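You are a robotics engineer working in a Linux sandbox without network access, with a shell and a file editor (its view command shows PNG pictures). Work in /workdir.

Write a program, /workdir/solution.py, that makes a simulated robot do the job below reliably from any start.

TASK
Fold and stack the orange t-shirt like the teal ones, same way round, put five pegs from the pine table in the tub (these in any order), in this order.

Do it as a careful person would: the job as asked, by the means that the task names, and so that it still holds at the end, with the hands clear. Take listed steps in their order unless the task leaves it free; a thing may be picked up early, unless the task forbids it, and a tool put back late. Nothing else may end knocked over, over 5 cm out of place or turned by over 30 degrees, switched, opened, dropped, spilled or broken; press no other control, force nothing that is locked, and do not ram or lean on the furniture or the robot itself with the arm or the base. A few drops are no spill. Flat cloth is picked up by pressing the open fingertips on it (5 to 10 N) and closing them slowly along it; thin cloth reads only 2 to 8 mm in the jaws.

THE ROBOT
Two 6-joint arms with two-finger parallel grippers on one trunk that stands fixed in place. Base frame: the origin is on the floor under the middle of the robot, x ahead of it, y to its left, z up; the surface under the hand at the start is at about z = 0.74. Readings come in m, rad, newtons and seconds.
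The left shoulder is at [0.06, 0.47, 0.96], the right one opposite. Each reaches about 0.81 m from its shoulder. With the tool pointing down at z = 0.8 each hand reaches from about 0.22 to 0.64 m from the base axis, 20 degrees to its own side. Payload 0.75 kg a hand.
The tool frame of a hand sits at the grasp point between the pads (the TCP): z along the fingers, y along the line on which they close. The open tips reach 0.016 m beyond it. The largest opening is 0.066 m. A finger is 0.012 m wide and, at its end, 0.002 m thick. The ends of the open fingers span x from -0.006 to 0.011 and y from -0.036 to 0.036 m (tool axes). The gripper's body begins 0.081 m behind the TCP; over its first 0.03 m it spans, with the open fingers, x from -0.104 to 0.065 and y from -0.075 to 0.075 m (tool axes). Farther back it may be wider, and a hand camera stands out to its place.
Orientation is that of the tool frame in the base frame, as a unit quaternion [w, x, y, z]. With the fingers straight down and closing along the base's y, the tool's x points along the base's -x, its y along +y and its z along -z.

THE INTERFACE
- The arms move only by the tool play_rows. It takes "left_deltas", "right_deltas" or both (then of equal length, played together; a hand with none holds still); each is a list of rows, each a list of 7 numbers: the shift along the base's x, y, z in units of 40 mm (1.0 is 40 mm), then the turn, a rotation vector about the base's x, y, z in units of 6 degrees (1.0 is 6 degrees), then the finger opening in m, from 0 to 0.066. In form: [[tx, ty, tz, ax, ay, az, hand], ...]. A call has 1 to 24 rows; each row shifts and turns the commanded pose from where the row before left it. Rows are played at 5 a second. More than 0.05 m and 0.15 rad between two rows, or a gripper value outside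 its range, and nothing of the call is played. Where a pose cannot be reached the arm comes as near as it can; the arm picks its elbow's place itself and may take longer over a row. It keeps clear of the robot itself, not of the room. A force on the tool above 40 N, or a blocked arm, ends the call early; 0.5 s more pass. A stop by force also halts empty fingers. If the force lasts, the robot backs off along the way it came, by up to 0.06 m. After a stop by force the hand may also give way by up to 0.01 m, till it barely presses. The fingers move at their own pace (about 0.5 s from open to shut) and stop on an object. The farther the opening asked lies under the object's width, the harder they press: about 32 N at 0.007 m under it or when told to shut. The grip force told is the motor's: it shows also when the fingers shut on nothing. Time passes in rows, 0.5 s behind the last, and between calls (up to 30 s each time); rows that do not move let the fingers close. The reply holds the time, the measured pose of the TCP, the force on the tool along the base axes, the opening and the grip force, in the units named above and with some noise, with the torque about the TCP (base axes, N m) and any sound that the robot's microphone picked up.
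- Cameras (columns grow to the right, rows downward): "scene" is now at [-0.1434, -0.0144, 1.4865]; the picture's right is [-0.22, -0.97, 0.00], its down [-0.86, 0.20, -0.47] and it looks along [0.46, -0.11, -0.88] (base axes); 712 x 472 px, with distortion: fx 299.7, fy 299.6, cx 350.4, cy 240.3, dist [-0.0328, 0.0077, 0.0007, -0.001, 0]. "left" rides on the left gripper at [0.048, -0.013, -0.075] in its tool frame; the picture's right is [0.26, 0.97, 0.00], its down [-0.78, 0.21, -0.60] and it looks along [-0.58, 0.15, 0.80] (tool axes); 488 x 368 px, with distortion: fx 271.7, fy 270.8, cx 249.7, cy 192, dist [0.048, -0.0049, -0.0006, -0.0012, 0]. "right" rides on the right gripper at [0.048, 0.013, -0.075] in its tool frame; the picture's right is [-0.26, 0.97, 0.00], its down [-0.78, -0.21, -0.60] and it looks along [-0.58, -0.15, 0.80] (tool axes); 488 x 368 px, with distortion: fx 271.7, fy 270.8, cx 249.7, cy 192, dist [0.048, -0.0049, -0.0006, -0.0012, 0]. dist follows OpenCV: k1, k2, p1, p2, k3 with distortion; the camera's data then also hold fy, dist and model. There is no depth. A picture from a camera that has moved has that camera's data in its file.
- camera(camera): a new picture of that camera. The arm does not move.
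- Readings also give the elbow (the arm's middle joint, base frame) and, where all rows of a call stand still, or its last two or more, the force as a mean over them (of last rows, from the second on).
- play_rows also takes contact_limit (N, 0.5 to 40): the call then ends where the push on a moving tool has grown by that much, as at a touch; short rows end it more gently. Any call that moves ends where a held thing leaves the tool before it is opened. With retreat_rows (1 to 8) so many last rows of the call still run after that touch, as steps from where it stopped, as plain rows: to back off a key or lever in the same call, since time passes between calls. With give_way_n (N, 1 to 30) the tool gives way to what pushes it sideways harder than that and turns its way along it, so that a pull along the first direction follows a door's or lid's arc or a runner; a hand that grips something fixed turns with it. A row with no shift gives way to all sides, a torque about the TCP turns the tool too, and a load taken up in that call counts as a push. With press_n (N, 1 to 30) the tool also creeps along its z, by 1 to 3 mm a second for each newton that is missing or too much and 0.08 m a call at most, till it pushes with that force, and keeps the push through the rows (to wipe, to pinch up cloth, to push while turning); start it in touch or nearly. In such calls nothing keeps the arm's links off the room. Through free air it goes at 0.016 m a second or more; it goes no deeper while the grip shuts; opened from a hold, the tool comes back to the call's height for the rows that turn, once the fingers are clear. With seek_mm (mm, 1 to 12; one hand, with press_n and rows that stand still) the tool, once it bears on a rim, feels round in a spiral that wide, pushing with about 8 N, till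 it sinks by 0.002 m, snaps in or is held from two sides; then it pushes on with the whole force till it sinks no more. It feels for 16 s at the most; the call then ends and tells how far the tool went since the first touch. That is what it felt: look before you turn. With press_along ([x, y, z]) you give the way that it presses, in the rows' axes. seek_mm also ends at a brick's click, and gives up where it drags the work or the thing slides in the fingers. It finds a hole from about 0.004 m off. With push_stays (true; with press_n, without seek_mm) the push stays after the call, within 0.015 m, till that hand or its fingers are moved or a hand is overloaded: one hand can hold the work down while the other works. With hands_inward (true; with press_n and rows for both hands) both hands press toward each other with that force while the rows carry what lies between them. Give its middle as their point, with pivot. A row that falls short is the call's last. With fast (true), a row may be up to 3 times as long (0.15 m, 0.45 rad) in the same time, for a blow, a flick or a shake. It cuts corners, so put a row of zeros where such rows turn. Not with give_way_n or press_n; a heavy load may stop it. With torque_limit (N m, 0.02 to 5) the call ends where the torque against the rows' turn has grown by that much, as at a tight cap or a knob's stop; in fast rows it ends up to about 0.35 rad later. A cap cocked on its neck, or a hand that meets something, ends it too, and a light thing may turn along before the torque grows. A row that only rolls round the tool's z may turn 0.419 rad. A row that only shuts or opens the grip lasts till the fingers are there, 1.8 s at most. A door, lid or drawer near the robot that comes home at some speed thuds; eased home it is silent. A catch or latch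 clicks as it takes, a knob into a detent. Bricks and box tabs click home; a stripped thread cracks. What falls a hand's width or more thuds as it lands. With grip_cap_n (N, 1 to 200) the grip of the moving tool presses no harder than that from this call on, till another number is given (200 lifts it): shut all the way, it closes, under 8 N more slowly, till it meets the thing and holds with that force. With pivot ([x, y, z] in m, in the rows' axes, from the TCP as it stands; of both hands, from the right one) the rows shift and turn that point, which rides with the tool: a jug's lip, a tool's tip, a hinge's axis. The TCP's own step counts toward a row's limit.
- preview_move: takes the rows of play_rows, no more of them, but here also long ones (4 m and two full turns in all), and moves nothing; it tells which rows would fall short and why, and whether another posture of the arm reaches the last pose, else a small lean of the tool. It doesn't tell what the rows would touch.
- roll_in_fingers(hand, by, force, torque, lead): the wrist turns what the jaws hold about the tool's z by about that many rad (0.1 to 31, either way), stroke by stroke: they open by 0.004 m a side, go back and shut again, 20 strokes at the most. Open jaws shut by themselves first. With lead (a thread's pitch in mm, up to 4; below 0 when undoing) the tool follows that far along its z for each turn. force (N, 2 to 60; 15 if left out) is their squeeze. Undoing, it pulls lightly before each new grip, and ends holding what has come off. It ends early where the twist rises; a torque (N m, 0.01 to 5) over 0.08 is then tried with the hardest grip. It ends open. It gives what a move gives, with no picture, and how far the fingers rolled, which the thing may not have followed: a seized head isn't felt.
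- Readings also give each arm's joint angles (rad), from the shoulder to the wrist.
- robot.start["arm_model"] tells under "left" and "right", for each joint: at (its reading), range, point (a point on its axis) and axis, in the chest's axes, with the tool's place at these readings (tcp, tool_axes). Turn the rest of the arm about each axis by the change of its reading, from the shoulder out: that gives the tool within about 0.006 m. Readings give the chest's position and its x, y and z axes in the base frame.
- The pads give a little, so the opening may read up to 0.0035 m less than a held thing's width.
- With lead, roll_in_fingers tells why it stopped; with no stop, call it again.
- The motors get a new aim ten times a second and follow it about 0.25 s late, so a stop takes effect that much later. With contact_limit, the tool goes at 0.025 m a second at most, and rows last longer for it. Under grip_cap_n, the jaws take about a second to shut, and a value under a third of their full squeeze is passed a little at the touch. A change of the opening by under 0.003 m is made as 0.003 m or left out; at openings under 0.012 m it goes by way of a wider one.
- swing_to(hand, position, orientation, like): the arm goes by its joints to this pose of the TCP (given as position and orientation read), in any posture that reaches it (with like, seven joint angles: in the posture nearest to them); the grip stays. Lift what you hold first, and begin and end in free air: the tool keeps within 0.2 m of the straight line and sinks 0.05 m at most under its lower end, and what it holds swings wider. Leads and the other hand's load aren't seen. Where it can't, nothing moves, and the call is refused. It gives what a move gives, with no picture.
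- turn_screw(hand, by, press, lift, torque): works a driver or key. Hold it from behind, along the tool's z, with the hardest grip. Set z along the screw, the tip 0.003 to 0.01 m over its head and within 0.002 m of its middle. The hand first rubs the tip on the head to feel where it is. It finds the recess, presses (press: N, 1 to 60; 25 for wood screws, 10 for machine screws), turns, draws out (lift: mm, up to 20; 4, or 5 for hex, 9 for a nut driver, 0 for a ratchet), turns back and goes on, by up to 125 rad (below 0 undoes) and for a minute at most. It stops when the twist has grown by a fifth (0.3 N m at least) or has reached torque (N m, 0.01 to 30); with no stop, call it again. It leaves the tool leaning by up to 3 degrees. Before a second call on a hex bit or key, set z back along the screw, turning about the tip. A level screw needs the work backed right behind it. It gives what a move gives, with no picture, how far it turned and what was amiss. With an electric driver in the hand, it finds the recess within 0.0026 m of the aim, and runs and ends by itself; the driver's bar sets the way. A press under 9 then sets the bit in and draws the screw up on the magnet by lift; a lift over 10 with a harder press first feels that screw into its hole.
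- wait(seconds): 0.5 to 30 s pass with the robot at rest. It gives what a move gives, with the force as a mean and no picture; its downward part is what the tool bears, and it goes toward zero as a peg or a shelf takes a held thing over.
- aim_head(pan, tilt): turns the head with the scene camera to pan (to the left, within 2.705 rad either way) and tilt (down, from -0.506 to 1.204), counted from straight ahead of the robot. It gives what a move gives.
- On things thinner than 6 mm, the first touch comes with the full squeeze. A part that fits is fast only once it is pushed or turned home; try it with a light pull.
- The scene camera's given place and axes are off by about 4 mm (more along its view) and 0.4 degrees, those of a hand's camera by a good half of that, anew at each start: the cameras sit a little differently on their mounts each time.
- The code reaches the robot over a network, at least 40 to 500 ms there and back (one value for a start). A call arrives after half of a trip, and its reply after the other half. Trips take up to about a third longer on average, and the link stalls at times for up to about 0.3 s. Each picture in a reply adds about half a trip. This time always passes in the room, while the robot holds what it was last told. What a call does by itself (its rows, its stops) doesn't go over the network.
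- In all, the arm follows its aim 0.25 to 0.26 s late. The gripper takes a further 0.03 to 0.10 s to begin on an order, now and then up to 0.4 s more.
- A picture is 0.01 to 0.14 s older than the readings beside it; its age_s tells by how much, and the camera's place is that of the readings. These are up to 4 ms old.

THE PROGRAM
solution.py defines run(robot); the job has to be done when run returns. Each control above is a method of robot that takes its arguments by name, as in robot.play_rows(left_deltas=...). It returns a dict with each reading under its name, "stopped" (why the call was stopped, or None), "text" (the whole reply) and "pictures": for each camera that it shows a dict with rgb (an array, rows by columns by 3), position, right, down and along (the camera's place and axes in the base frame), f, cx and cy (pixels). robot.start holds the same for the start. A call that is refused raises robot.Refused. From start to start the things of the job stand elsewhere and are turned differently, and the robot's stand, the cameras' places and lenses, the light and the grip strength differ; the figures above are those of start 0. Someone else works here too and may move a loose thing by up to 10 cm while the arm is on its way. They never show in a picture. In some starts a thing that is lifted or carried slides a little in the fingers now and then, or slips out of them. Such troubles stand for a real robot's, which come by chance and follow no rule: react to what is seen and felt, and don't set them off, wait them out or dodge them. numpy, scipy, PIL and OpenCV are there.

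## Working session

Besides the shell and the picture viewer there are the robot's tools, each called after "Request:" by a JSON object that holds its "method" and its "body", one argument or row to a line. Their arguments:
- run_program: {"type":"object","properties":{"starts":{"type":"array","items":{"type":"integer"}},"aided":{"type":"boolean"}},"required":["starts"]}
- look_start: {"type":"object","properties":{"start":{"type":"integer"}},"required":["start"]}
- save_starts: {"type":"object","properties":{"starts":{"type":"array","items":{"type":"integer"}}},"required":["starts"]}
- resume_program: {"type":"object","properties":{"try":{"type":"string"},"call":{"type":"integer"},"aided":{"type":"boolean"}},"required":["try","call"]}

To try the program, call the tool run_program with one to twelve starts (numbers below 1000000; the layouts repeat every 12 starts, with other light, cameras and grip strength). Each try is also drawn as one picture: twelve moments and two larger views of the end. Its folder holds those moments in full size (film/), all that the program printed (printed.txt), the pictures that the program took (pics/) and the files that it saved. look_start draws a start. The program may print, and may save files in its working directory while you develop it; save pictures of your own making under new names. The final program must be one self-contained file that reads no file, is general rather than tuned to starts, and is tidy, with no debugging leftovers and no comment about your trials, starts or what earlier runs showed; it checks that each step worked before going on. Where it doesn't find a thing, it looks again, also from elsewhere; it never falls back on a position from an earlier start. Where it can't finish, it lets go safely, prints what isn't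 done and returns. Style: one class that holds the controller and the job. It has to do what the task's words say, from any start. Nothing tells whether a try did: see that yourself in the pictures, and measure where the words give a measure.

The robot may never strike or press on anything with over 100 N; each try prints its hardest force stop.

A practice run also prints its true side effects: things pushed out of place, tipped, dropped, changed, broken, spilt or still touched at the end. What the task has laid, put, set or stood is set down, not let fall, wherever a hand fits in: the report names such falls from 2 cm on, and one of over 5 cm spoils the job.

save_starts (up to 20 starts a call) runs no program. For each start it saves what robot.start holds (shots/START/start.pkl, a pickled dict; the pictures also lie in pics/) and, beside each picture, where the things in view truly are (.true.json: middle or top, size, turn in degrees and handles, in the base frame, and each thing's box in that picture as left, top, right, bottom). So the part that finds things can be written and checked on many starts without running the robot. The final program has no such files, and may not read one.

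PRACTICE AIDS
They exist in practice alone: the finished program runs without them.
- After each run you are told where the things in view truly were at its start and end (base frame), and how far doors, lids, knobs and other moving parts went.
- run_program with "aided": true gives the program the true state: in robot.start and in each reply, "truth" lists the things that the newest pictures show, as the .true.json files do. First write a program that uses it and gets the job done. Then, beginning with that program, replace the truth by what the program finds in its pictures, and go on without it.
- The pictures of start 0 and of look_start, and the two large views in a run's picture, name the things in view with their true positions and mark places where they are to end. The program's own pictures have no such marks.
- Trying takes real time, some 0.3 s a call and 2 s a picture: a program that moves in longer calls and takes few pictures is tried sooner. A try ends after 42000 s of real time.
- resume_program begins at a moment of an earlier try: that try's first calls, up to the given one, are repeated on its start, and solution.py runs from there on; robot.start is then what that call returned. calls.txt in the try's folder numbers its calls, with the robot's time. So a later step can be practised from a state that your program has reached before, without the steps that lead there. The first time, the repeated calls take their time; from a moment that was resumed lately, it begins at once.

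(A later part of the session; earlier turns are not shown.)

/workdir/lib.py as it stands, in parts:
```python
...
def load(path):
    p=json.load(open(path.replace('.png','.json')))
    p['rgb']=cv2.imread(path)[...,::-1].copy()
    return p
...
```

```bash
cd /workdir; awk '/#117 /{p=1} /scene tub/{p=0} p' runs/013_start7/log.txt | cut -c1-250; grep -h -m3 -B1 -A3 "out of reach" runs/013_start{0,2,3,11}/log.txt | cut -c1-250 | head -50; sed -n 118,126p runs/013_start7/calls.txt | cut -c1-300
```

```text
pinch     #117 t=164 r tip=[0.337,-0.174,0.005] lag=[-1,-6,-4] L=8 F=[7,14,8] o=8.8 g=32 
turn_onto #118 t=165 r tip=[0.335,-0.18,0.006] lag=[2,0,9] L=9 F=[8,11,-4] o=8.6 g=32 
turn_onto #119 t=168 r tip=[0.323,-0.325,0.152] lag=[1,1,8] L=3 F=[11,8,-1] o=8.6 g=33 
turn_onto #121 t=170 r tip=[0.372,-0.516,0.198] lag=[3,-2,2] L=34 F=[-11,6,-3] o=7.7 g=31 
turn_onto #123 t=172 r tip=[0.352,-0.666,0.126] lag=[1,-5,-1] L=35 F=[-9,11,1] o=7.7 g=31 
turn_onto #125 t=173 r tip=[0.344,-0.72,0.068] lag=[2,-6,-2] L=35 F=[-8,13,3] o=7.7 g=31 
let_go    #126 t=174 r tip=[0.343,-0.722,0.067] lag=[2,-4,-1] L=35 F=[-8,13,4] o=34.7 g=0 
let_go    #127 t=176 r tip=[0.34,-0.756,0.108] lag=[1,-4,7] L=36 F=[-6,11,-2] o=34.7 g=0 
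park      #128 t=179 l tip=[0.261,0.472,0.291] lag=[-1,8,-11] L=1 F=[2,0,-10] o=65.5 g=0 
park      #128 t=179 r tip=[0.26,-0.481,0.276] lag=[0,1,4] L=2 F=[2,-1,-9] o=65.9 g=0 
   FIND #129 scene orange (0.004,-0.580)@-17.5 mid (0.325,-0.682) [-10.0, 19.0] 0.63 0.19
watch     #130 t=181 r tip=[0.356,-0.645,0.318] lag=[0,-2,0] L=29 F=[-14,8,-8] o=65.9 g=0 
   FIND #131 right orange (0.025,-0.613)@0.9 mid (0.362,-0.608) [34.0, -19.0] 0.57 0.55
   SHIRT end own (0.365,0.147,0.002) (0.364,-0.090,0.052) (0.358,-0.031,0.043) (0.331,0.169,0.001) neck (0.428,0.025,0.043) top 0.088 mid (0.330,0.017,0.046)
   CORNERS (0.417,-0.095,0.068) (0.409,0.145,0.009) (0.235,0.151,0.014) (0.262,-0.107,0.059)
   PILE [0.367, -0.649, 0.771] -7.0
   PILE [0.365, -0.651, 0.75] -9.0
park      #132 t=182 l tip=[0.261,0.473,0.292] lag=[-1,7,-12] L=1 F=[0,-1,-9] o=65.5 g=0 
park      #132 t=182 r tip=[0.262,-0.481,0.28] lag=[-2,1,0] L=2 F=[10,-2,6] o=65.9 g=0 
press     #22 t=31 l tip=[0.236,0.001,0.003] lag=[0,0,0] L=1 F=[-7,18,5] o=49.8 g=0 
   !! left hand out of reach, approached as far as the arm can: row 4 (row 4: the arm would meet the robot's body; short by 0.005 m and 0.0 rad)
take_peg  #23 t=32 l tip=[0.236,-0.0,0.003] lag=[0,1,0] L=1 F=[-7,20,6] o=15.1 g=32 
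take_peg  #24 t=33 l tip=[0.233,0.008,0.01] lag=[3,-7,23] L=3 F=[-1,3,-9] o=15.1 g=32 
take_peg  #25 t=34 l tip=[0.234,0.005,0.076] lag=[2,-4,24] L=3 F=[0,4,-10] o=15.1 g=32 
--
watch     #84 t=137 r tip=[0.461,-0.505,0.318] lag=[0,0,0] L=26 F=[-27,5,-14] o=66.0 g=0 
   !! right hand out of reach, approached as far as the arm can: row 10 (row 10: joint 5 at its end (1 is at the shoulder); short by 0.034 m and 0.017 rad)
   FIND #85 right teal (0.149,-0.482)@-7.8 mid (0.483,-0.528) [-7.0, -6.0] 0.78 0.89
pinch     #86 t=141 r tip=[0.34,-0.094,0.058] lag=[-2,-3,-7] L=8 F=[4,4,5] o=55.1 g=0 
   PEEK #87 right orange (0.4,-5.5)
--
watch     #104 t=167 r tip=[0.465,-0.525,0.316] lag=[0,0,0] L=24 F=[-25,4,-12] o=66.0 g=0 
   !! right hand out of reach, approached as far as the arm can: row 6 (row 6: joint 5 at its end (1 is at the shoulder); short by 0.011 m and 0.017 rad)
   FIND #105 right orange (0.155,-0.376)@-24.2 mid (0.463,-0.514) [14.0, -8.0] 0.6 0.34
   SHIRT end own (0.374,0.101,0.014) (0.363,-0.062,0.045) (0.336,-0.028,0.043) (0.253,0.141,0.002) neck (0.419,0.037,0.043) top 0.094 mid (0.315,0.023,0.046)
   CORNERS (0.406,-0.090,0.043) (0.427,0.092,0.043) (0.191,0.156,0.009) (0.251,-0.107,0.052)
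118 148.6 s camera
119 150.7 s play_rows
120 150.7 s camera
121 153.8 s play_rows
122 156.5 s play_rows
123 156.6 s camera
124 160.6 s play_rows
125 160.7 s camera
126 162.3 s play_rows
```

```bash
cd /workdir; python3 - <<'E'
import pickle,numpy as np
s=pickle.load(open('shots/0/start.pkl','rb'))
m=s['arm_model']['right']; print(m if not isinstance(m,dict) else {k:v for k,v in m.items()})
print([k for k in s])
E
grep -h "out of reach" runs/01[23]_start{0,1,2,3,4,6,7,8,9,10,11}/log.txt 2>/dev/null | sed 's/.*(row [0-9]*: //; s/short by.*//' | sort | uniq -c; grep -h -m8 -B3 "out of reach" runs/013_start5/log.txt | cut -c1-220 | head -30; grep -h "held thing\|left the tool" runs/01*/log.txt | cut -c1-300 | head -5
```

```text
{'at': [0.89431, 0.2351, 0.0, 1.26362, 0.00035, 1.6544, 0.89361], 'range': [[-3.05433, 3.05433], [-1.81514, 1.22173], [0.0, 0.0], [0.03491, 3.10669], [-3.05433, 3.05433], [-1.8326, 2.19911], [-3.05433, 3.05433]], 'point': [[0.06, -0.47, -0.0481], [0.06, -0.47, 0.0], [0.06, -0.47, 0.0], [0.14, -0.3704, 0.2779], [0.2649, -0.2148, 0.2923], [0.3273, -0.137, 0.2995], [0.3265, -0.138, 0.1948]], 'axis': [[0.0, 0.0, 1.0], [-0.7798, 0.626, 0.0], [0.0, 0.0, 0.0], [-0.7798, 0.626, 0.0], [0.6244, 0.7778, 0.072], [-0.7798, 0.626, 0.0003], [-0.0075, -0.0088, -0.9999]], 'slides': [False, False, False, False, False, False, False], 'tcp': [0.3259, -0.1388, 0.0998], 'tool_axes': [[-1.0, 0.0001, 0.0067], [0.0001, 1.0, -0.0088], [-0.0067, -0.0088, -0.9999]]}
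['stopped', 'text', 'time_s', 'left_position', 'left_orientation', 'left_contact_force', 'left_torque', 'left_opening', 'left_gripper_force', 'left_joint angles', 'left_elbow', 'right_position', 'right_orientation', 'right_contact_force', 'right_torque', 'right_opening', 'right_gripper_force', 'right_joint angles', 'right_elbow', 'chest position', 'chest axes', 'head pan, tilt', 'pictures', 'arm_model']
      5 joint 2 at its end (1 is at the shoulder); 
      6 joint 5 at its end (1 is at the shoulder); 
      1 the arm is stretched; 
      9 the arm would meet the robot's body; 
roll     t=71.6 rt=832 r tip=[0.2797, -0.2942, 0.807] err=[-369.0, 99.0, 39.0] rot=[-0.9, 3.0, 0.0] F=[0.0, 0.3, -0.8] o=0.0 g=20.8 q=[0.675, 0.108, 0.0, 2.332, 0.002, 0.719, 0.951] stopped in row 4 (right hand): the held thing left the tool; the commanded pose is now the measured one
fold_hem  #76 t=129 l tip=[0.25,-0.114,0.011] lag=[0,0,0] L=15 F=[-8,21,5] o=2.3 g=23 stopped in row 3 (right hand): the held thing left the tool; the commanded pose is now the measured one
fold_hem  #76 t=129 r tip=[0.249,-0.43,0.019] lag=[0,0,0] L=15 F=[0,1,7] o=0.0 g=18 stopped in row 3 (right hand): the held thing left the tool; the commanded pose is now the measured one
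```

```bash
cd /workdir; grep -l grip_cap runs/*/solution.py dev/* 2>/dev/null | head; for s in 2 3 6 11 4; do grep -E "^(fold_hem|fold_side|pinch)" runs/013_start$s/log.txt | awk '$9 ~ /^o=[0-9]\./ {printf "%s%s:%s,%s ", $2,$4,$9,$10}'; echo; done; grep -c . runs/013_start5/calls.txt; head -c 600 runs/013_start2/printed.txt
```

```text
#53l:o=4.8,g=7 #53r:o=4.1,g=8 #54l:o=3.7,g=4 #54r:o=3.1,g=5 #59l:o=3.7,g=4 #59r:o=3.1,g=5 #63l:o=3.7,g=4 #63r:o=3.1,g=6 #75r:o=2.0,g=27 #76r:o=2.0,g=27 #87r:o=0.0,g=20 #96r:o=6.8,g=5 #97r:o=2.7,g=27 #113r:o=7.1,g=24 
#40l:o=3.0,g=7 #40r:o=3.0,g=10 #41l:o=3.0,g=7 #41r:o=2.3,g=8 #46l:o=3.0,g=8 #46r:o=2.3,g=8 #50l:o=3.3,g=8 #50r:o=2.3,g=8 #64r:o=5.0,g=5 #65r:o=4.6,g=4 #75r:o=5.0,g=8 #76r:o=4.3,g=6 #91r:o=6.9,g=24 
#10l:o=3.2,g=6 #10r:o=3.0,g=26 #11l:o=2.4,g=3 #11r:o=3.0,g=26 #16l:o=1.9,g=28 #16r:o=3.0,g=26 #20l:o=1.9,g=28 #20r:o=3.0,g=26 #32r:o=7.0,g=6 #33r:o=3.2,g=28 #44r:o=0.0,g=22 #72r:o=7.0,g=14 
#28l:o=4.8,g=3 #28r:o=5.0,g=4 #29l:o=2.7,g=32 #29r:o=1.8,g=32 #34l:o=2.7,g=32 #34r:o=1.8,g=32 #38l:o=2.7,g=32 #38r:o=1.8,g=33 #50r:o=3.3,g=33 #51r:o=3.0,g=32 #61r:o=5.4,g=3 #62r:o=2.2,g=32 #76r:o=7.7,g=23 
#26l:o=2.6,g=22 #26r:o=1.3,g=2 #27l:o=2.6,g=21 #27r:o=0.3,g=0 #32l:o=2.2,g=21 #32r:o=0.3,g=0 #36l:o=2.2,g=21 #36r:o=0.3,g=0 
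4521
```

```bash
cd /workdir; cat > ends.py <<'E'
import sys,cv2,numpy as np,glob
out,cols=sys.argv[1],int(sys.argv[2]); ims=[]
for d in sys.argv[3:]:
    im=cv2.imread(f'runs/{d}/film.png')
    if im is None: continue
    a=cv2.resize(im[600:1000,695:1225],(398,300),interpolation=cv2.INTER_AREA); cv2.putText(a,d,(4,16),0,0.55,(0,255,0),2); ims.append(a)
while len(ims)%cols: ims.append(np.zeros_like(ims[0]))
cv2.imwrite(out,np.vstack([np.hstack(ims[i:i+cols]) for i in range(0,len(ims),cols)]))
E
python3 ends.py pics/e1.png 4 $(for s in 0 1 7 8 12 13 19 20 24 25 31 32; do echo 011_start$s; done) 012_start7 013_start{0,2,3,8,11}; for s in 0 1 7 8 12 13 19 20 24 25 31 32; do head -1 runs/011_start$s/log.txt | cut -c1-200; done; ls dev
```

```text
{'w': 0.034, 'in': 0.003, 'at': 0.5, 'du': 0.015, 'line': 0.098, 'lean': np.float64(0.6108652381980153), 'hf': 0.55, 'ro': 0.012, 'sweep': 0.055, 'end': 0.016, 'ridge': 0, 'su': 0.22, 'P': 1, 'hw': 0.
{'w': 0.028, 'in': 0.003, 'at': 0.5, 'du': 0.015, 'line': 0.098, 'lean': np.float64(0.6108652381980153), 'hf': 0.55, 'ro': 0.012, 'sweep': 0.055, 'end': 0.016, 'ridge': 0, 'su': 0.22, 'P': 1, 'hw': 0.
{'w': 0.042, 'in': 0.003, 'at': 0.5, 'du': 0.015, 'line': 0.098, 'lean': np.float64(0.6108652381980153), 'hf': 0.55, 'ro': 0.012, 'sweep': 0.055, 'end': 0.016, 'ridge': 0, 'su': 0.17, 'P': 1, 'hw': 0.
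{'w': 0.034, 'in': 0.003, 'at': 0.5, 'du': 0.028, 'line': 0.098, 'lean': np.float64(0.6108652381980153), 'hf': 0.55, 'ro': 0.012, 'sweep': 0.055, 'end': 0.016, 'ridge': 0, 'su': 0.17, 'P': 1, 'hw': 0.
{'w': 0.034, 'in': 0.003, 'at': 0.38, 'du': 0.015, 'line': 0.098, 'lean': np.float64(0.6108652381980153), 'hf': 0.55, 'ro': 0.012, 'sweep': 0.055, 'end': 0.016, 'ridge': 0, 'su': 0.22, 'P': 2, 'hw': 0
{'w': 0.04, 'in': 0.003, 'at': 0.5, 'du': 0.015, 'line': 0.098, 'lean': np.float64(0.6108652381980153), 'hf': 0.55, 'ro': 0.025, 'sweep': 0.02, 'end': 0.016, 'ridge': 0.014, 'su': 0.22, 'P': 2, 'hw': 
{'w': 0.034, 'in': 0.003, 'at': 0.5, 'du': 0.015, 'line': 0.098, 'lean': np.float64(0.6108652381980153), 'hf': 0.55, 'ro': 0.012, 'sweep': 0.055, 'end': 0.016, 'ridge': 0, 'su': 0.17, 'P': 2, 'hw': 0.
{'w': 0.028, 'in': 0.003, 'at': 0.5, 'du': 0.015, 'line': 0.098, 'lean': np.float64(0.6108652381980153), 'hf': 0.55, 'ro': 0.012, 'sweep': 0.055, 'end': 0.016, 'ridge': 0, 'su': 0.17, 'P': 2, 'hw': 0.
{'w': 0.042, 'in': 0.003, 'at': 0.5, 'du': 0.015, 'line': 0.098, 'lean': np.float64(0.6108652381980153), 'hf': 0.55, 'ro': 0.012, 'sweep': 0.055, 'end': 0.016, 'ridge': 0, 'su': 0.22, 'P': 3, 'hw': 0.
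{'w': 0.034, 'in': 0.003, 'at': 0.5, 'du': 0.028, 'line': 0.098, 'lean': np.float64(0.6108652381980153), 'hf': 0.55, 'ro': 0.012, 'sweep': 0.055, 'end': 0.016, 'ridge': 0, 'su': 0.22, 'P': 3, 'hw': 0.
{'w': 0.034, 'in': 0.003, 'at': 0.38, 'du': 0.015, 'line': 0.098, 'lean': np.float64(0.6108652381980153), 'hf': 0.55, 'ro': 0.012, 'sweep': 0.055, 'end': 0.016, 'ridge': 0, 'su': 0.17, 'P': 3, 'hw': 0
{'w': 0.04, 'in': 0.003, 'at': 0.5, 'du': 0.015, 'line': 0.098, 'lean': np.float64(0.6108652381980153), 'hf': 0.55, 'ro': 0.025, 'sweep': 0.02, 'end': 0.016, 'ridge': 0.014, 'su': 0.17, 'P': 3, 'hw': 
b2.py
b3.py
b4.py
b_shirt_S.py
base.py
e1.py
e2.py
e3.py
e4.py
e5.py
e6.py
e7.py
starts.pkl
```

View /workdir/pics/e1.png

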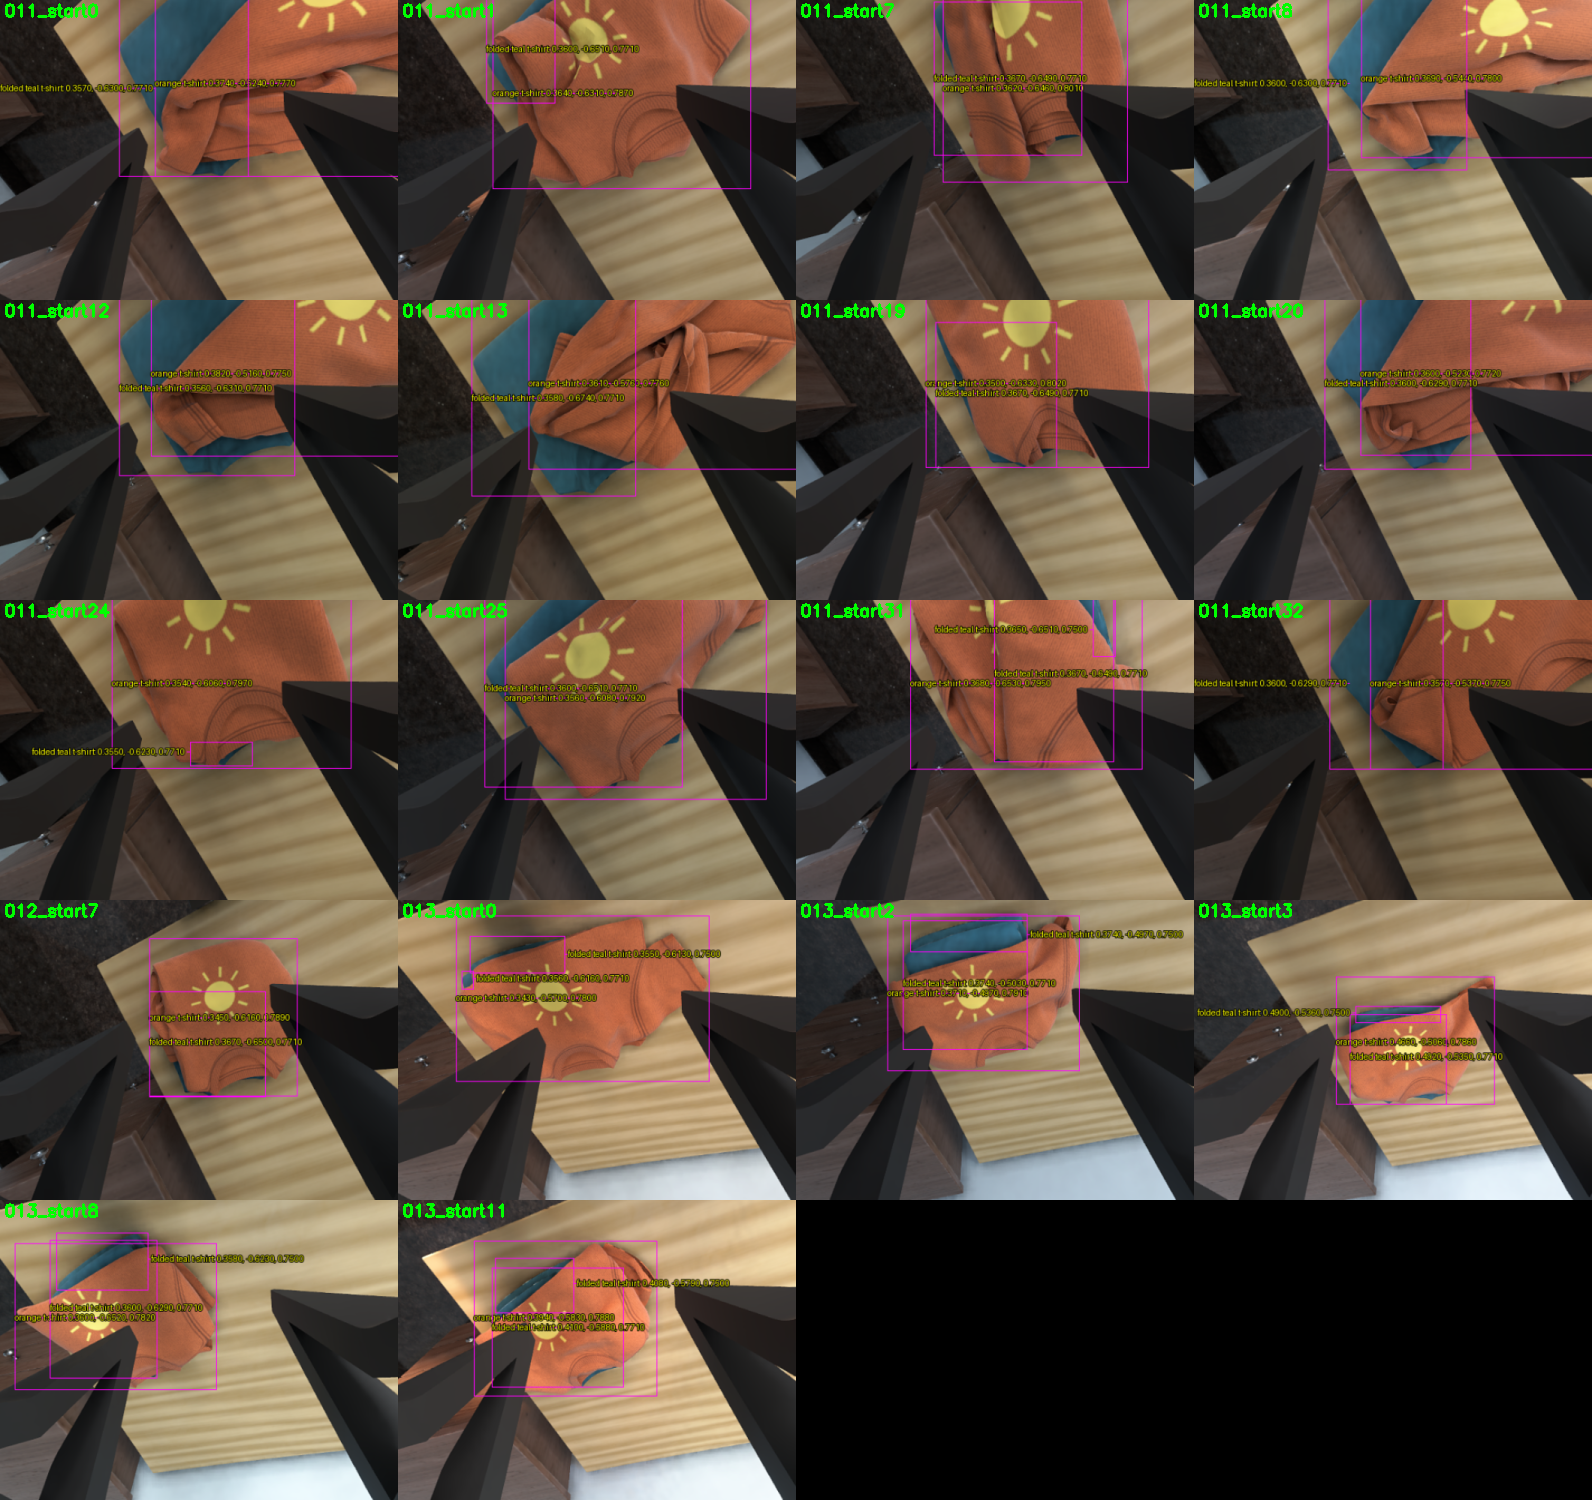

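```bash
cd /workdir; sed -n '60,300p' dev/b_shirt_S.py | grep -v '^$' | awk '/def fold_side/{s=1} /def (find_strip|fold_hem|draw|hem)/{s=0} !s' | head -190; cat src/v12.py
```

```text
        return self.photo('scene')
    def find(self, view, name, corners, heights, slack=lambda points, normals: [], near=None):
        """Searches the table for an outline, or the neighbourhood of a frame, and fits it there."""
        if near is None:
            turns, points = np.arange(-48, 49, 6), self.grid(0.52 - 0.15j, 0.36, 0.7, 0.006)
        else:
            middle = place(near, (corners.real.min() + corners.real.max()) / 2)
            turns, points = np.degrees(np.angle(near[1])) + np.arange(-28, 29, 4), self.grid(middle, 0.36, 0.4, 0.006)
        frame, cover = self.search(view, name, corners, np.mean(heights), np.radians(turns), points)
        frame, sizes, match = self.fit(view, name, frame, corners, heights, slack)
        return frame, sizes, cover, match
    def find_shirt(self, view, done):
        """The frame of the shirt, of which the sides in `done` are folded in."""
        halves = [folded(0) if side in done else FLAT for side in (1, -1)]
        def slack(points, normals):
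            on = [(normals.imag * side > 0.99) & (side in done) for side in (1, -1)]
            if len(done) < 2:
                return [on[1], on[1] * (1 - points.real / CORNER)]
            return [on[0] | on[1], (on[0] | on[1]) * (1 - points.real / CORNER), normals.real < -0.99]
        return self.find(view, 'orange', both_sides(*halves), (0.003, 0.008 if done else 0.004), slack)
    def cuff_grip(self, frame, side):
        V = self.V
        inward = mirror(0.5 - 0.866j, side)
        point = place(frame, mirror((CUFF_LOW + CUFF_HIGH) / 2, side) + inward * (V['w'] / 2 + V['in']))
        facing = frame[1] * inward * 1j * side
        return dict(point=point, height=0.002, facing=facing, width=V['w'], inward=frame[1] * inward, anchor=V['anchor'],
                    lean=self.lean_for('right', point, (-0.015, 0.06), along=facing), heights=(0.003, 0.003),
                    outline=place(frame, half([0.2 + HEM, ARMPIT, CUFF_LOW, CUFF_HIGH], side)))
    def hem_grip(self, frame, hand, corner):
        V, side = self.V, SIDE[hand]
        facing = frame[1] * -1j * side * np.exp(-1j * side * V['diag'])
        inward = facing * 1j * side
        point = place(frame, corner + mirror(0.003 - 0.003j, side) + mirror(0.707 - 0.707j, side) * (V['hL'] - V['hw'] / 2))
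        edge = corner.real + 1j * abs(corner.imag)
        return dict(point=point, height=0.004, facing=facing, width=V['hw'], inward=inward, anchor=V['hanchor'],
                    lean=self.lean_for(hand, point, (-0.015, 0.07), 0.44 * facing, along=facing), heights=(0.005, 0.01),
                    outline=place(frame, half([corner.real + 0.02j, edge, edge + 0.07], side)))
    def hem_shift(self, frame):
        """The frame at which the left hand reaches both the hem and the place where it is laid."""
        origin, direction = frame
        for _ in range(40):
            laid = origin + direction * (self.V['collar'] - origin.real) / direction.real + direction * (-0.03 + 0.07j)
            if abs(origin + direction * (0.015 + 0.08j) - SHOULDER['left']) < 0.655 and abs(laid - SHOULDER['left']) < 0.695:
                break
            origin += 0.005j
        if origin == frame[0] and origin.real > 0.2:
            return None
        return complex(max(origin.real, 0.24), origin.imag), direction
    def fold_hem(self, frame, sizes):
        """Both hands take the hem, draw the shirt nearer and lay the hem on the shoulders."""
        V = self.V
        wide, taper, longer = sizes
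        grips = {hand: self.hem_grip(frame, hand, mirror(-np.clip(longer, -0.02, 0.01) + 1j * (HALF_WIDTH + wide + taper), SIDE[hand]))
                 for hand in HANDS}
        offsets = self.pinch(grips)
        if offsets is None or min(map(self.opening, HANDS)) < 0.0008:
            self.let_go(*HANDS)
            return None
        held = {hand: local(frame, flat(self.command[hand][0])) for hand in HANDS}
        spread = (held['left'] - held['right']).imag / 2 - V['slack']
        def both(frame, u, height, f):
            poses = {}
            for hand, grip in grips.items():
                side = SIDE[hand]
                facing = grip['facing'] * np.exp(1j * side * f * (V['diag'] + V['diag1']))
                poses[hand] = self.aim(hand, place(frame, u + 1j * side * spread), height, facing, 0,
                                       grip['lean'] * (1 - f) - 0.38j * side * frame[1] * f)
            return poses
        def carry(*stops):
            return self.move({hand: [stop[hand] for stop in stops] for hand in HANDS}, 0.03)
        back = (V['hx'] - frame[0].real) / frame[1].real
        top = np.interp(V['collar'] - V['hx'], [0.22, 0.25, 0.305, 0.33], [0.28, 0.25, 0.22, 0.2])
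        first = {hand: (xyz(flat(self.command[hand][0]), 0.03), self.command[hand][1], 0) for hand in HANDS}
        good = carry(first, both(frame, max(back, 0.01), 0.13, 0.1), both(frame, back, top, 0.3))
        frame = (place(frame, back + V['collar'] - V['hx'] - NECK.real), frame[1])
        good = good and carry(both(frame, 0.215, 0.19, 0.6), both(frame, 0.29, 0.1, 1))
        shoulders = both_sides(folded(0.36))[1:-1]
        found, _, match = self.fit(self.photo('scene'), 'orange', frame, shoulders, (0.004, 0.008),
                                   lambda points, normals: [np.abs(normals.imag) > 0.99])
        self.note('collar', frame, found, match)
        if match > 0.3:
            frame = (place(found, NECK) - frame[1] * NECK, frame[1])
        good = good and carry(both(frame, 0.355, 0.065, 1))
        for hand in HANDS:
            self.peek(hand, 'orange', place(frame, half([0.39 + 1j * (HALF_WIDTH + wide), CORNER + 1j * (HALF_WIDTH + wide), NECK_SIDE, NECK], SIDE[hand])), (0.004, 0.008))
        good = good and carry(both(frame, V['ue'], 0.026, 1))
        self.let_go(*HANDS, opening=0.025)
        return frame
    def find_packet(self, view, near, base=0.0):
        return self.find(view, 'orange', both_sides(folded(NECK_SIDE.real - LENGTH)), (base + 0.008, base + 0.02), packet_slack, near)
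    def find_pile(self, view, near=None):
        return self.find(view, 'teal', both_sides(folded(NECK_SIDE.real - LENGTH)), (0.008, 0.034), packet_slack, near)
    def turn_onto_pile(self, frame, sizes, pile):
        """Takes the folded shirt by its left edge and turns it over, like a page, onto the pile."""
        V = self.V
        half_width = HALF_WIDTH + sizes[0]
        right = -1j * frame[1]
        for deeper in (0, 0.006, 0.012):
            point = place(frame, MIDDLE + V['tu'] + 1j * (half_width - V['tL'] - deeper + (V['tw'] + deeper) / 2))
            grip = dict(point=point, height=0.003 + V['tw'] / 2 * np.sin(V['scoop']), facing=frame[1], width=V['tw'] + deeper, inward=right,
                        anchor=V['tanchor'], lean=self.lean_for('right', point, (-0.015, 0.08), right * V['scoop'], frame[1]),
                        outline=place(frame, MIDDLE + np.array([-0.08, 0.05]) + 1j * half_width), heights=(0.008, 0.025))
            offsets = self.pinch({'right': grip}, 11)
            if offsets is None:
                return False
            start = flat(self.command['right'][0])
            self.go('right', (xyz(start, 0.015), self.command['right'][1], 0))
            if self.opening('right') > 0.0041:
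                break
            self.let_go('right', opening=0.05)
        def over_pile(across, height, lean):
            return self.aim('right', place(pile, MIDDLE + V['tu'] + 1j * across), height, pile[1], 0, 1j * pile[1] * lean)
        turning = [self.aim('right', start + right * V['rad'] * (1 - np.cos(a)), 0.015 + V['rad'] * np.sin(a), frame[1], 0,
                            grip['lean'] * np.cos(a)) for a in np.radians([18, 36, 54, 72, 90])]
        if V['path'] == 'low':
            stages = [[self.aim('right', start + right * d, h, frame[1], 0) for d, h in ((0.03, 0.06), (0.06, 0.085), (0.1, 0.1))],
                      [over_pile(0.2, 0.125, 0.3)], [over_pile(0.05, 0.125, V['el'])]]
        elif V['path'] == 'brush':
            stages = [turning, [self.aim('right', start + right * V['rad'], 0.22, frame[1], 0), over_pile(0.17, 0.21, V['el'])],
                      [over_pile(0.1, 0.19, V['el']), over_pile(0.04, 0.17, V['el']), over_pile(-0.02, 0.125, V['el'])]]
        else:
            stages = [turning, [self.aim('right', start + right * V['rad'], 0.25, frame[1], 0), over_pile(0.11, 0.25, V['el'])],
                      [over_pile(0.08, 0.225, V['el']), over_pile(0.03, 0.19, V['el']), over_pile(-0.025, 0.135, V['el'])]]
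        for stage in stages:
            self.go('right', *stage, step=0.03)
            self.note('carry')
        self.go('right', over_pile(-0.075, 0.068, V['el']), step=0.03)
        self.note('laid')
        self.let_go('right', opening=0.035)
        return True
    def shirt(self):
        V = self.V
        self.state = self.robot.aim_head(pan=-0.2, tilt=0.92)
        view = self.survey()
        pile = self.find_pile(view)[0]
        frame = self.find_shirt(view, ())[0]
        self.note('start', frame)
        if V['how'] == 'pre' and self.hem_shift(frame):
            goal = self.hem_shift(frame)
            self.shift_shirt(frame, (goal[0] - 0.02j, goal[1]), 0.245 + 0.06j)
            frame = self.find_shirt(self.survey(), ())[0]
            self.note('slid', frame)
        for side, done in ((-1, (-1,)), (1, (-1, 1))):
            goal = frame
            while abs(self.cuff_grip(goal, side)['point'] - SHOULDER['right']) > 0.695:
                goal = (goal[0] - (0.005 if goal[0].real > 0.235 else 0.005j), goal[1])
            if abs(goal[0] - frame[0]) > 0.007:
                self.shift_shirt(frame, goal, 0.245 - 0.01j)
                frame = self.find_shirt(self.survey(), done[:-1])[0]
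                self.note('slid', frame)
            for _ in range(3):
                if self.fold_side(frame, side):
                    break
                frame = self.find_shirt(self.survey(), done[:-1])[0]
            frame, sizes, _, _ = self.find_shirt(self.survey(), done)
            self.note('side', frame)
        self.note('strip', frame)
        goal = self.hem_shift(frame)
        if goal:
            self.shift_shirt(frame, goal, 0.26 if V['how'] == 'pre' else V['how'])
            frame, sizes, _, _ = self.find_shirt(self.survey(), done)
            self.note('slid', frame)
        for _ in range(3):
            laid = self.fold_hem(frame, sizes)
            view = self.survey()
            if laid:
                break
            frame, sizes, _, _ = self.find_shirt(view, done)
        else:
            return False
        frame, sizes, _, _ = self.find_packet(view, laid)
        pile = self.find_pile(view)[0]
        self.note('packet', frame)
        before = self.find_pile(self.watch('right', place(pile, MIDDLE), PILE_TOP, 0.38, pile[1]), pile)
        self.turn_onto_pile(frame, sizes, pile)
        view = self.survey()
        self.find_packet(view, pile, PILE_TOP)
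        self.find_packet(self.watch('right', place(pile, MIDDLE), PILE_TOP, 0.38, pile[1]), pile, PILE_TOP)
        self.note('end', pile)
D = np.radians
BASE = {'w': 0.036, 'in': 0.003, **dict(anchor=1, line=0.099, du=0.018, hf=0.55, end=(0.016, 0.026), lean=D(35), ro=0.012, sweep=0.055, sdir=0.3,
        how=0.26, diag=D(38), diag1=D(45), hw=0.045, hL=0.035, hanchor=1, slack=0.0, collar=0.47, hx=0.19, ue=0.405,
        tu=0, tL=0.035, tw=0.05, scoop=D(8), tanchor=1, rad=0.15, el=D(35), path='brush')}
STARTS = [0, 1, 2, 3, 4, 5, 7, 8, 9, 10, 11, 12]
def variant(n):
    k = STARTS.index(n); V = {}
    V.update([{}, dict(anchor=0), dict(end=(0.016, 0.034)), dict(lean=D(48), end=(0.018, 0.026))][k % 4])
    V.update({0: dict(how=0.26), 1: dict(how='two'), 7: dict(how='two'), 8: dict(how='pre'), 12: dict(how=0.29), 11: dict(how='pre')}.get(n, {}))
    V.update([{}, dict(hanchor=0)][k // 6])
    V.update([dict(path='brush'), dict(path='low'), dict(path='land')][k % 3])
    V.update([dict(tanchor=1), dict(tanchor=0, scoop=D(3))][k // 3 % 2])
    return V
```

View /workdir/runs/012_start7/film.png

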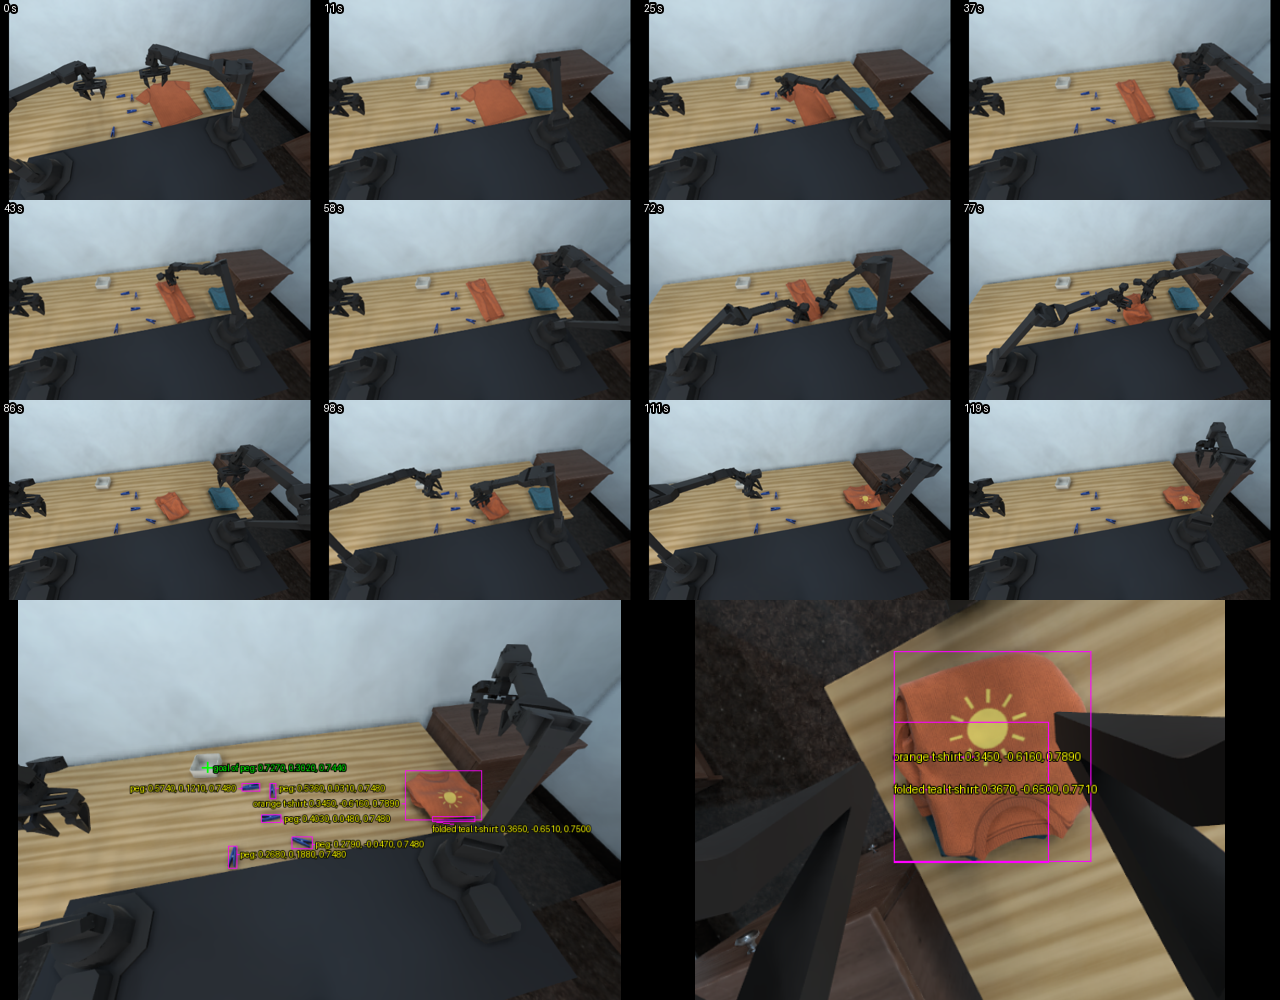

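```bash
cd /workdir; for r in 008 009 010 011; do echo == $r; grep -nE "^\s*def |^\s*#|if V\[|elif V\[" runs/${r}_start0/solution.py | awk -F: '$1>150' | cut -c1-170 | tail -22; done
```

```text
== 008
166:def stiff(h,p): return 1400*(0.47/min(radius(h,p),0.6))**1.5
168:    def play(s,ways,tag='',**kw):
183:    def lean_for(s,hand,p,h,dirn=None,base=(0,0),reach=0.585):
190:    def fz(s,h): return s.r[h+'_contact_force'][2]
191:    def press(s,h,p,R,w,h0=0.002,force=8,hover=0.07,low=0.02):
199:    def pinch(s,h,p,R,w,h0=0.002,force=9,hover=0.07,low=0.02):
204:    def slide(s,h,p0,p1,yaw0,yaw1,w=0.066,force=6,h0=0.002,lean=(0,0),step=0.02,low=0.03,how='pos'):
214:    def roll(s,h,p1,yaw0,yaw1,lean0,lean1,height,end,n=14,rise=0.25,h0=0.012,shots=(),cams=('left',)):
227:    def move_frame(s,p0,p1,da):
229:    def refit(s,poly,h=0.006,closed=True):
231:    def park(s):
233:def release(s,h,fwd,ro,sweep,end):
239:def side(s,sg,V):
250:def sides(s,V):
258:def closeup(s,p):
261:def half(s,V):
264:    if V['along']=='u':
270:    l0=s.lean_for(h,a,0.02,dirn=None if V['along']=='u' else s.u,base=base,reach=0.592)
276:    release(s,h,fwd,0.012 if V['along']=='u' else 0.02,0.025,0.028)
278:def run(robot):
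288:    if V['pre']:
294:    closeup(s,s.xy(0.33 if V['opt']==1 else 0.11,0))
== 009
161:def fits(h,tip,R,m=0.0):
165:def radius(h,p): return np.linalg.norm(p[:2]-SH[h][:2])
166:def stiff(h,p): return 1400*(0.47/min(radius(h,p),0.6))**1.5
168:    def play(s,ways,tag='',**kw):
183:    def lean_for(s,hand,p,h,dirn=None,base=(0,0),reach=0.585):
190:    def fz(s,h): return s.r[h+'_contact_force'][2]
191:    def press(s,h,p,R,w,h0=0.002,force=8,hover=0.07,low=0.02):
199:    def pinch(s,h,p,R,w,h0=0.002,force=9,hover=0.07,low=0.02):
204:    def slide(s,h,p0,p1,yaw0,yaw1,w=0.066,force=6,h0=0.002,lean=(0,0),step=0.02,low=0.03,how='pos'):
214:    def roll(s,h,p1,yaw0,yaw1,lean0,lean1,height,end,n=14,rise=0.25,h0=0.012,shots=(),cams=('left',)):
227:    def move_frame(s,p0,p1,da):
229:    def refit(s,poly,h=0.006,closed=True):
231:    def park(s):
233:def release(s,h,fwd,ro,sweep,end):
239:def side(s,sg,V):
250:def sides(s,V):
258:def closeup(s,p):
261:def hem(s,V):
270:def edge(s,pts,n,h=0.012):
273:def path(s,h,pts,cams=('left','scene'),step=0.035):
276:def transfer(s,V):
315:def run(robot):
== 010
250:def sides(s,V):
258:def closeup(s,p):
261:def table_colour(p):
267:    def __init__(s,p,ref):
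269:    def edges(s,pts,nrm,h,back=0.03,out=0.03):
278:    def __init__(s,robot):
281:    def look(s,*cams):
286:    def peek(s,h,poly,height=0.003):
296:    def press(s,h,p,R,w,h0=0.002,force=8,hover=0.07,low=0.02,poly=None,ph=0.003):
308:    def pinch(s,h,p,R,w,h0=0.002,force=9,**kw):
315:    def clear(s,h,height=0.11):
319:def side(s,sg,V):
323:    if V['ridge']: a=m=e+n*0.012; y0=-sg*D(60); y1=sg*D(60); off=0
331:    if V['stroke']:
338:def sides(s,V):
346:def snap(s,p,hh=0.16):
348:def edge(s,pts,n,h=0.012):
352:def hem(s,V):
362:def measure(s):
366:def transfer(s,V):
370:    if V['slide']:
391:def run(robot):
== 011
323:    if V['ridge']: a=m=e+n*0.012; y0=-sg*D(60); y1=sg*D(60); off=0
331:    if V['stroke']:
338:def sides(s,V):
346:def snap(s,p,hh=0.16):
348:def edge(s,pts,n,h=0.012):
353:    def moves(s,pts,step=0.04,tag='go',**kw):
361:    def pinch2(s,G,force=9,hover=0.08,low=0.035):
377:def side(s,sg,V):
381:    if V['ridge']: a=m=e+n*V['ridge']; y0=-sg*D(60); y1=sg*D(60); off=0
389:def sides(s,V):
397:def snap(s,p,hh=0.2):
399:def place(s,V):
403:def hem2(s,V):
407:        if V['P']==1: uv=(w/2+V['hu'],ve-sg*0.022); d0=-sg*s.v; d1=d0
408:        elif V['P']==2: k=(V['hL']-w/2)*0.707; uv=(k+0.004,ve-sg*(k+0.004)); d0=(-s.u-sg*s.v)*0.707; d1=(s.u-sg*s.v)*0.707
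411:        if V['P']==3:
421:    def pts(h,L):
439:def measure(s):
443:def finish(s,C):
448:def flip(s,V):
452:    if V['T']==1:
475:def run(robot):
```

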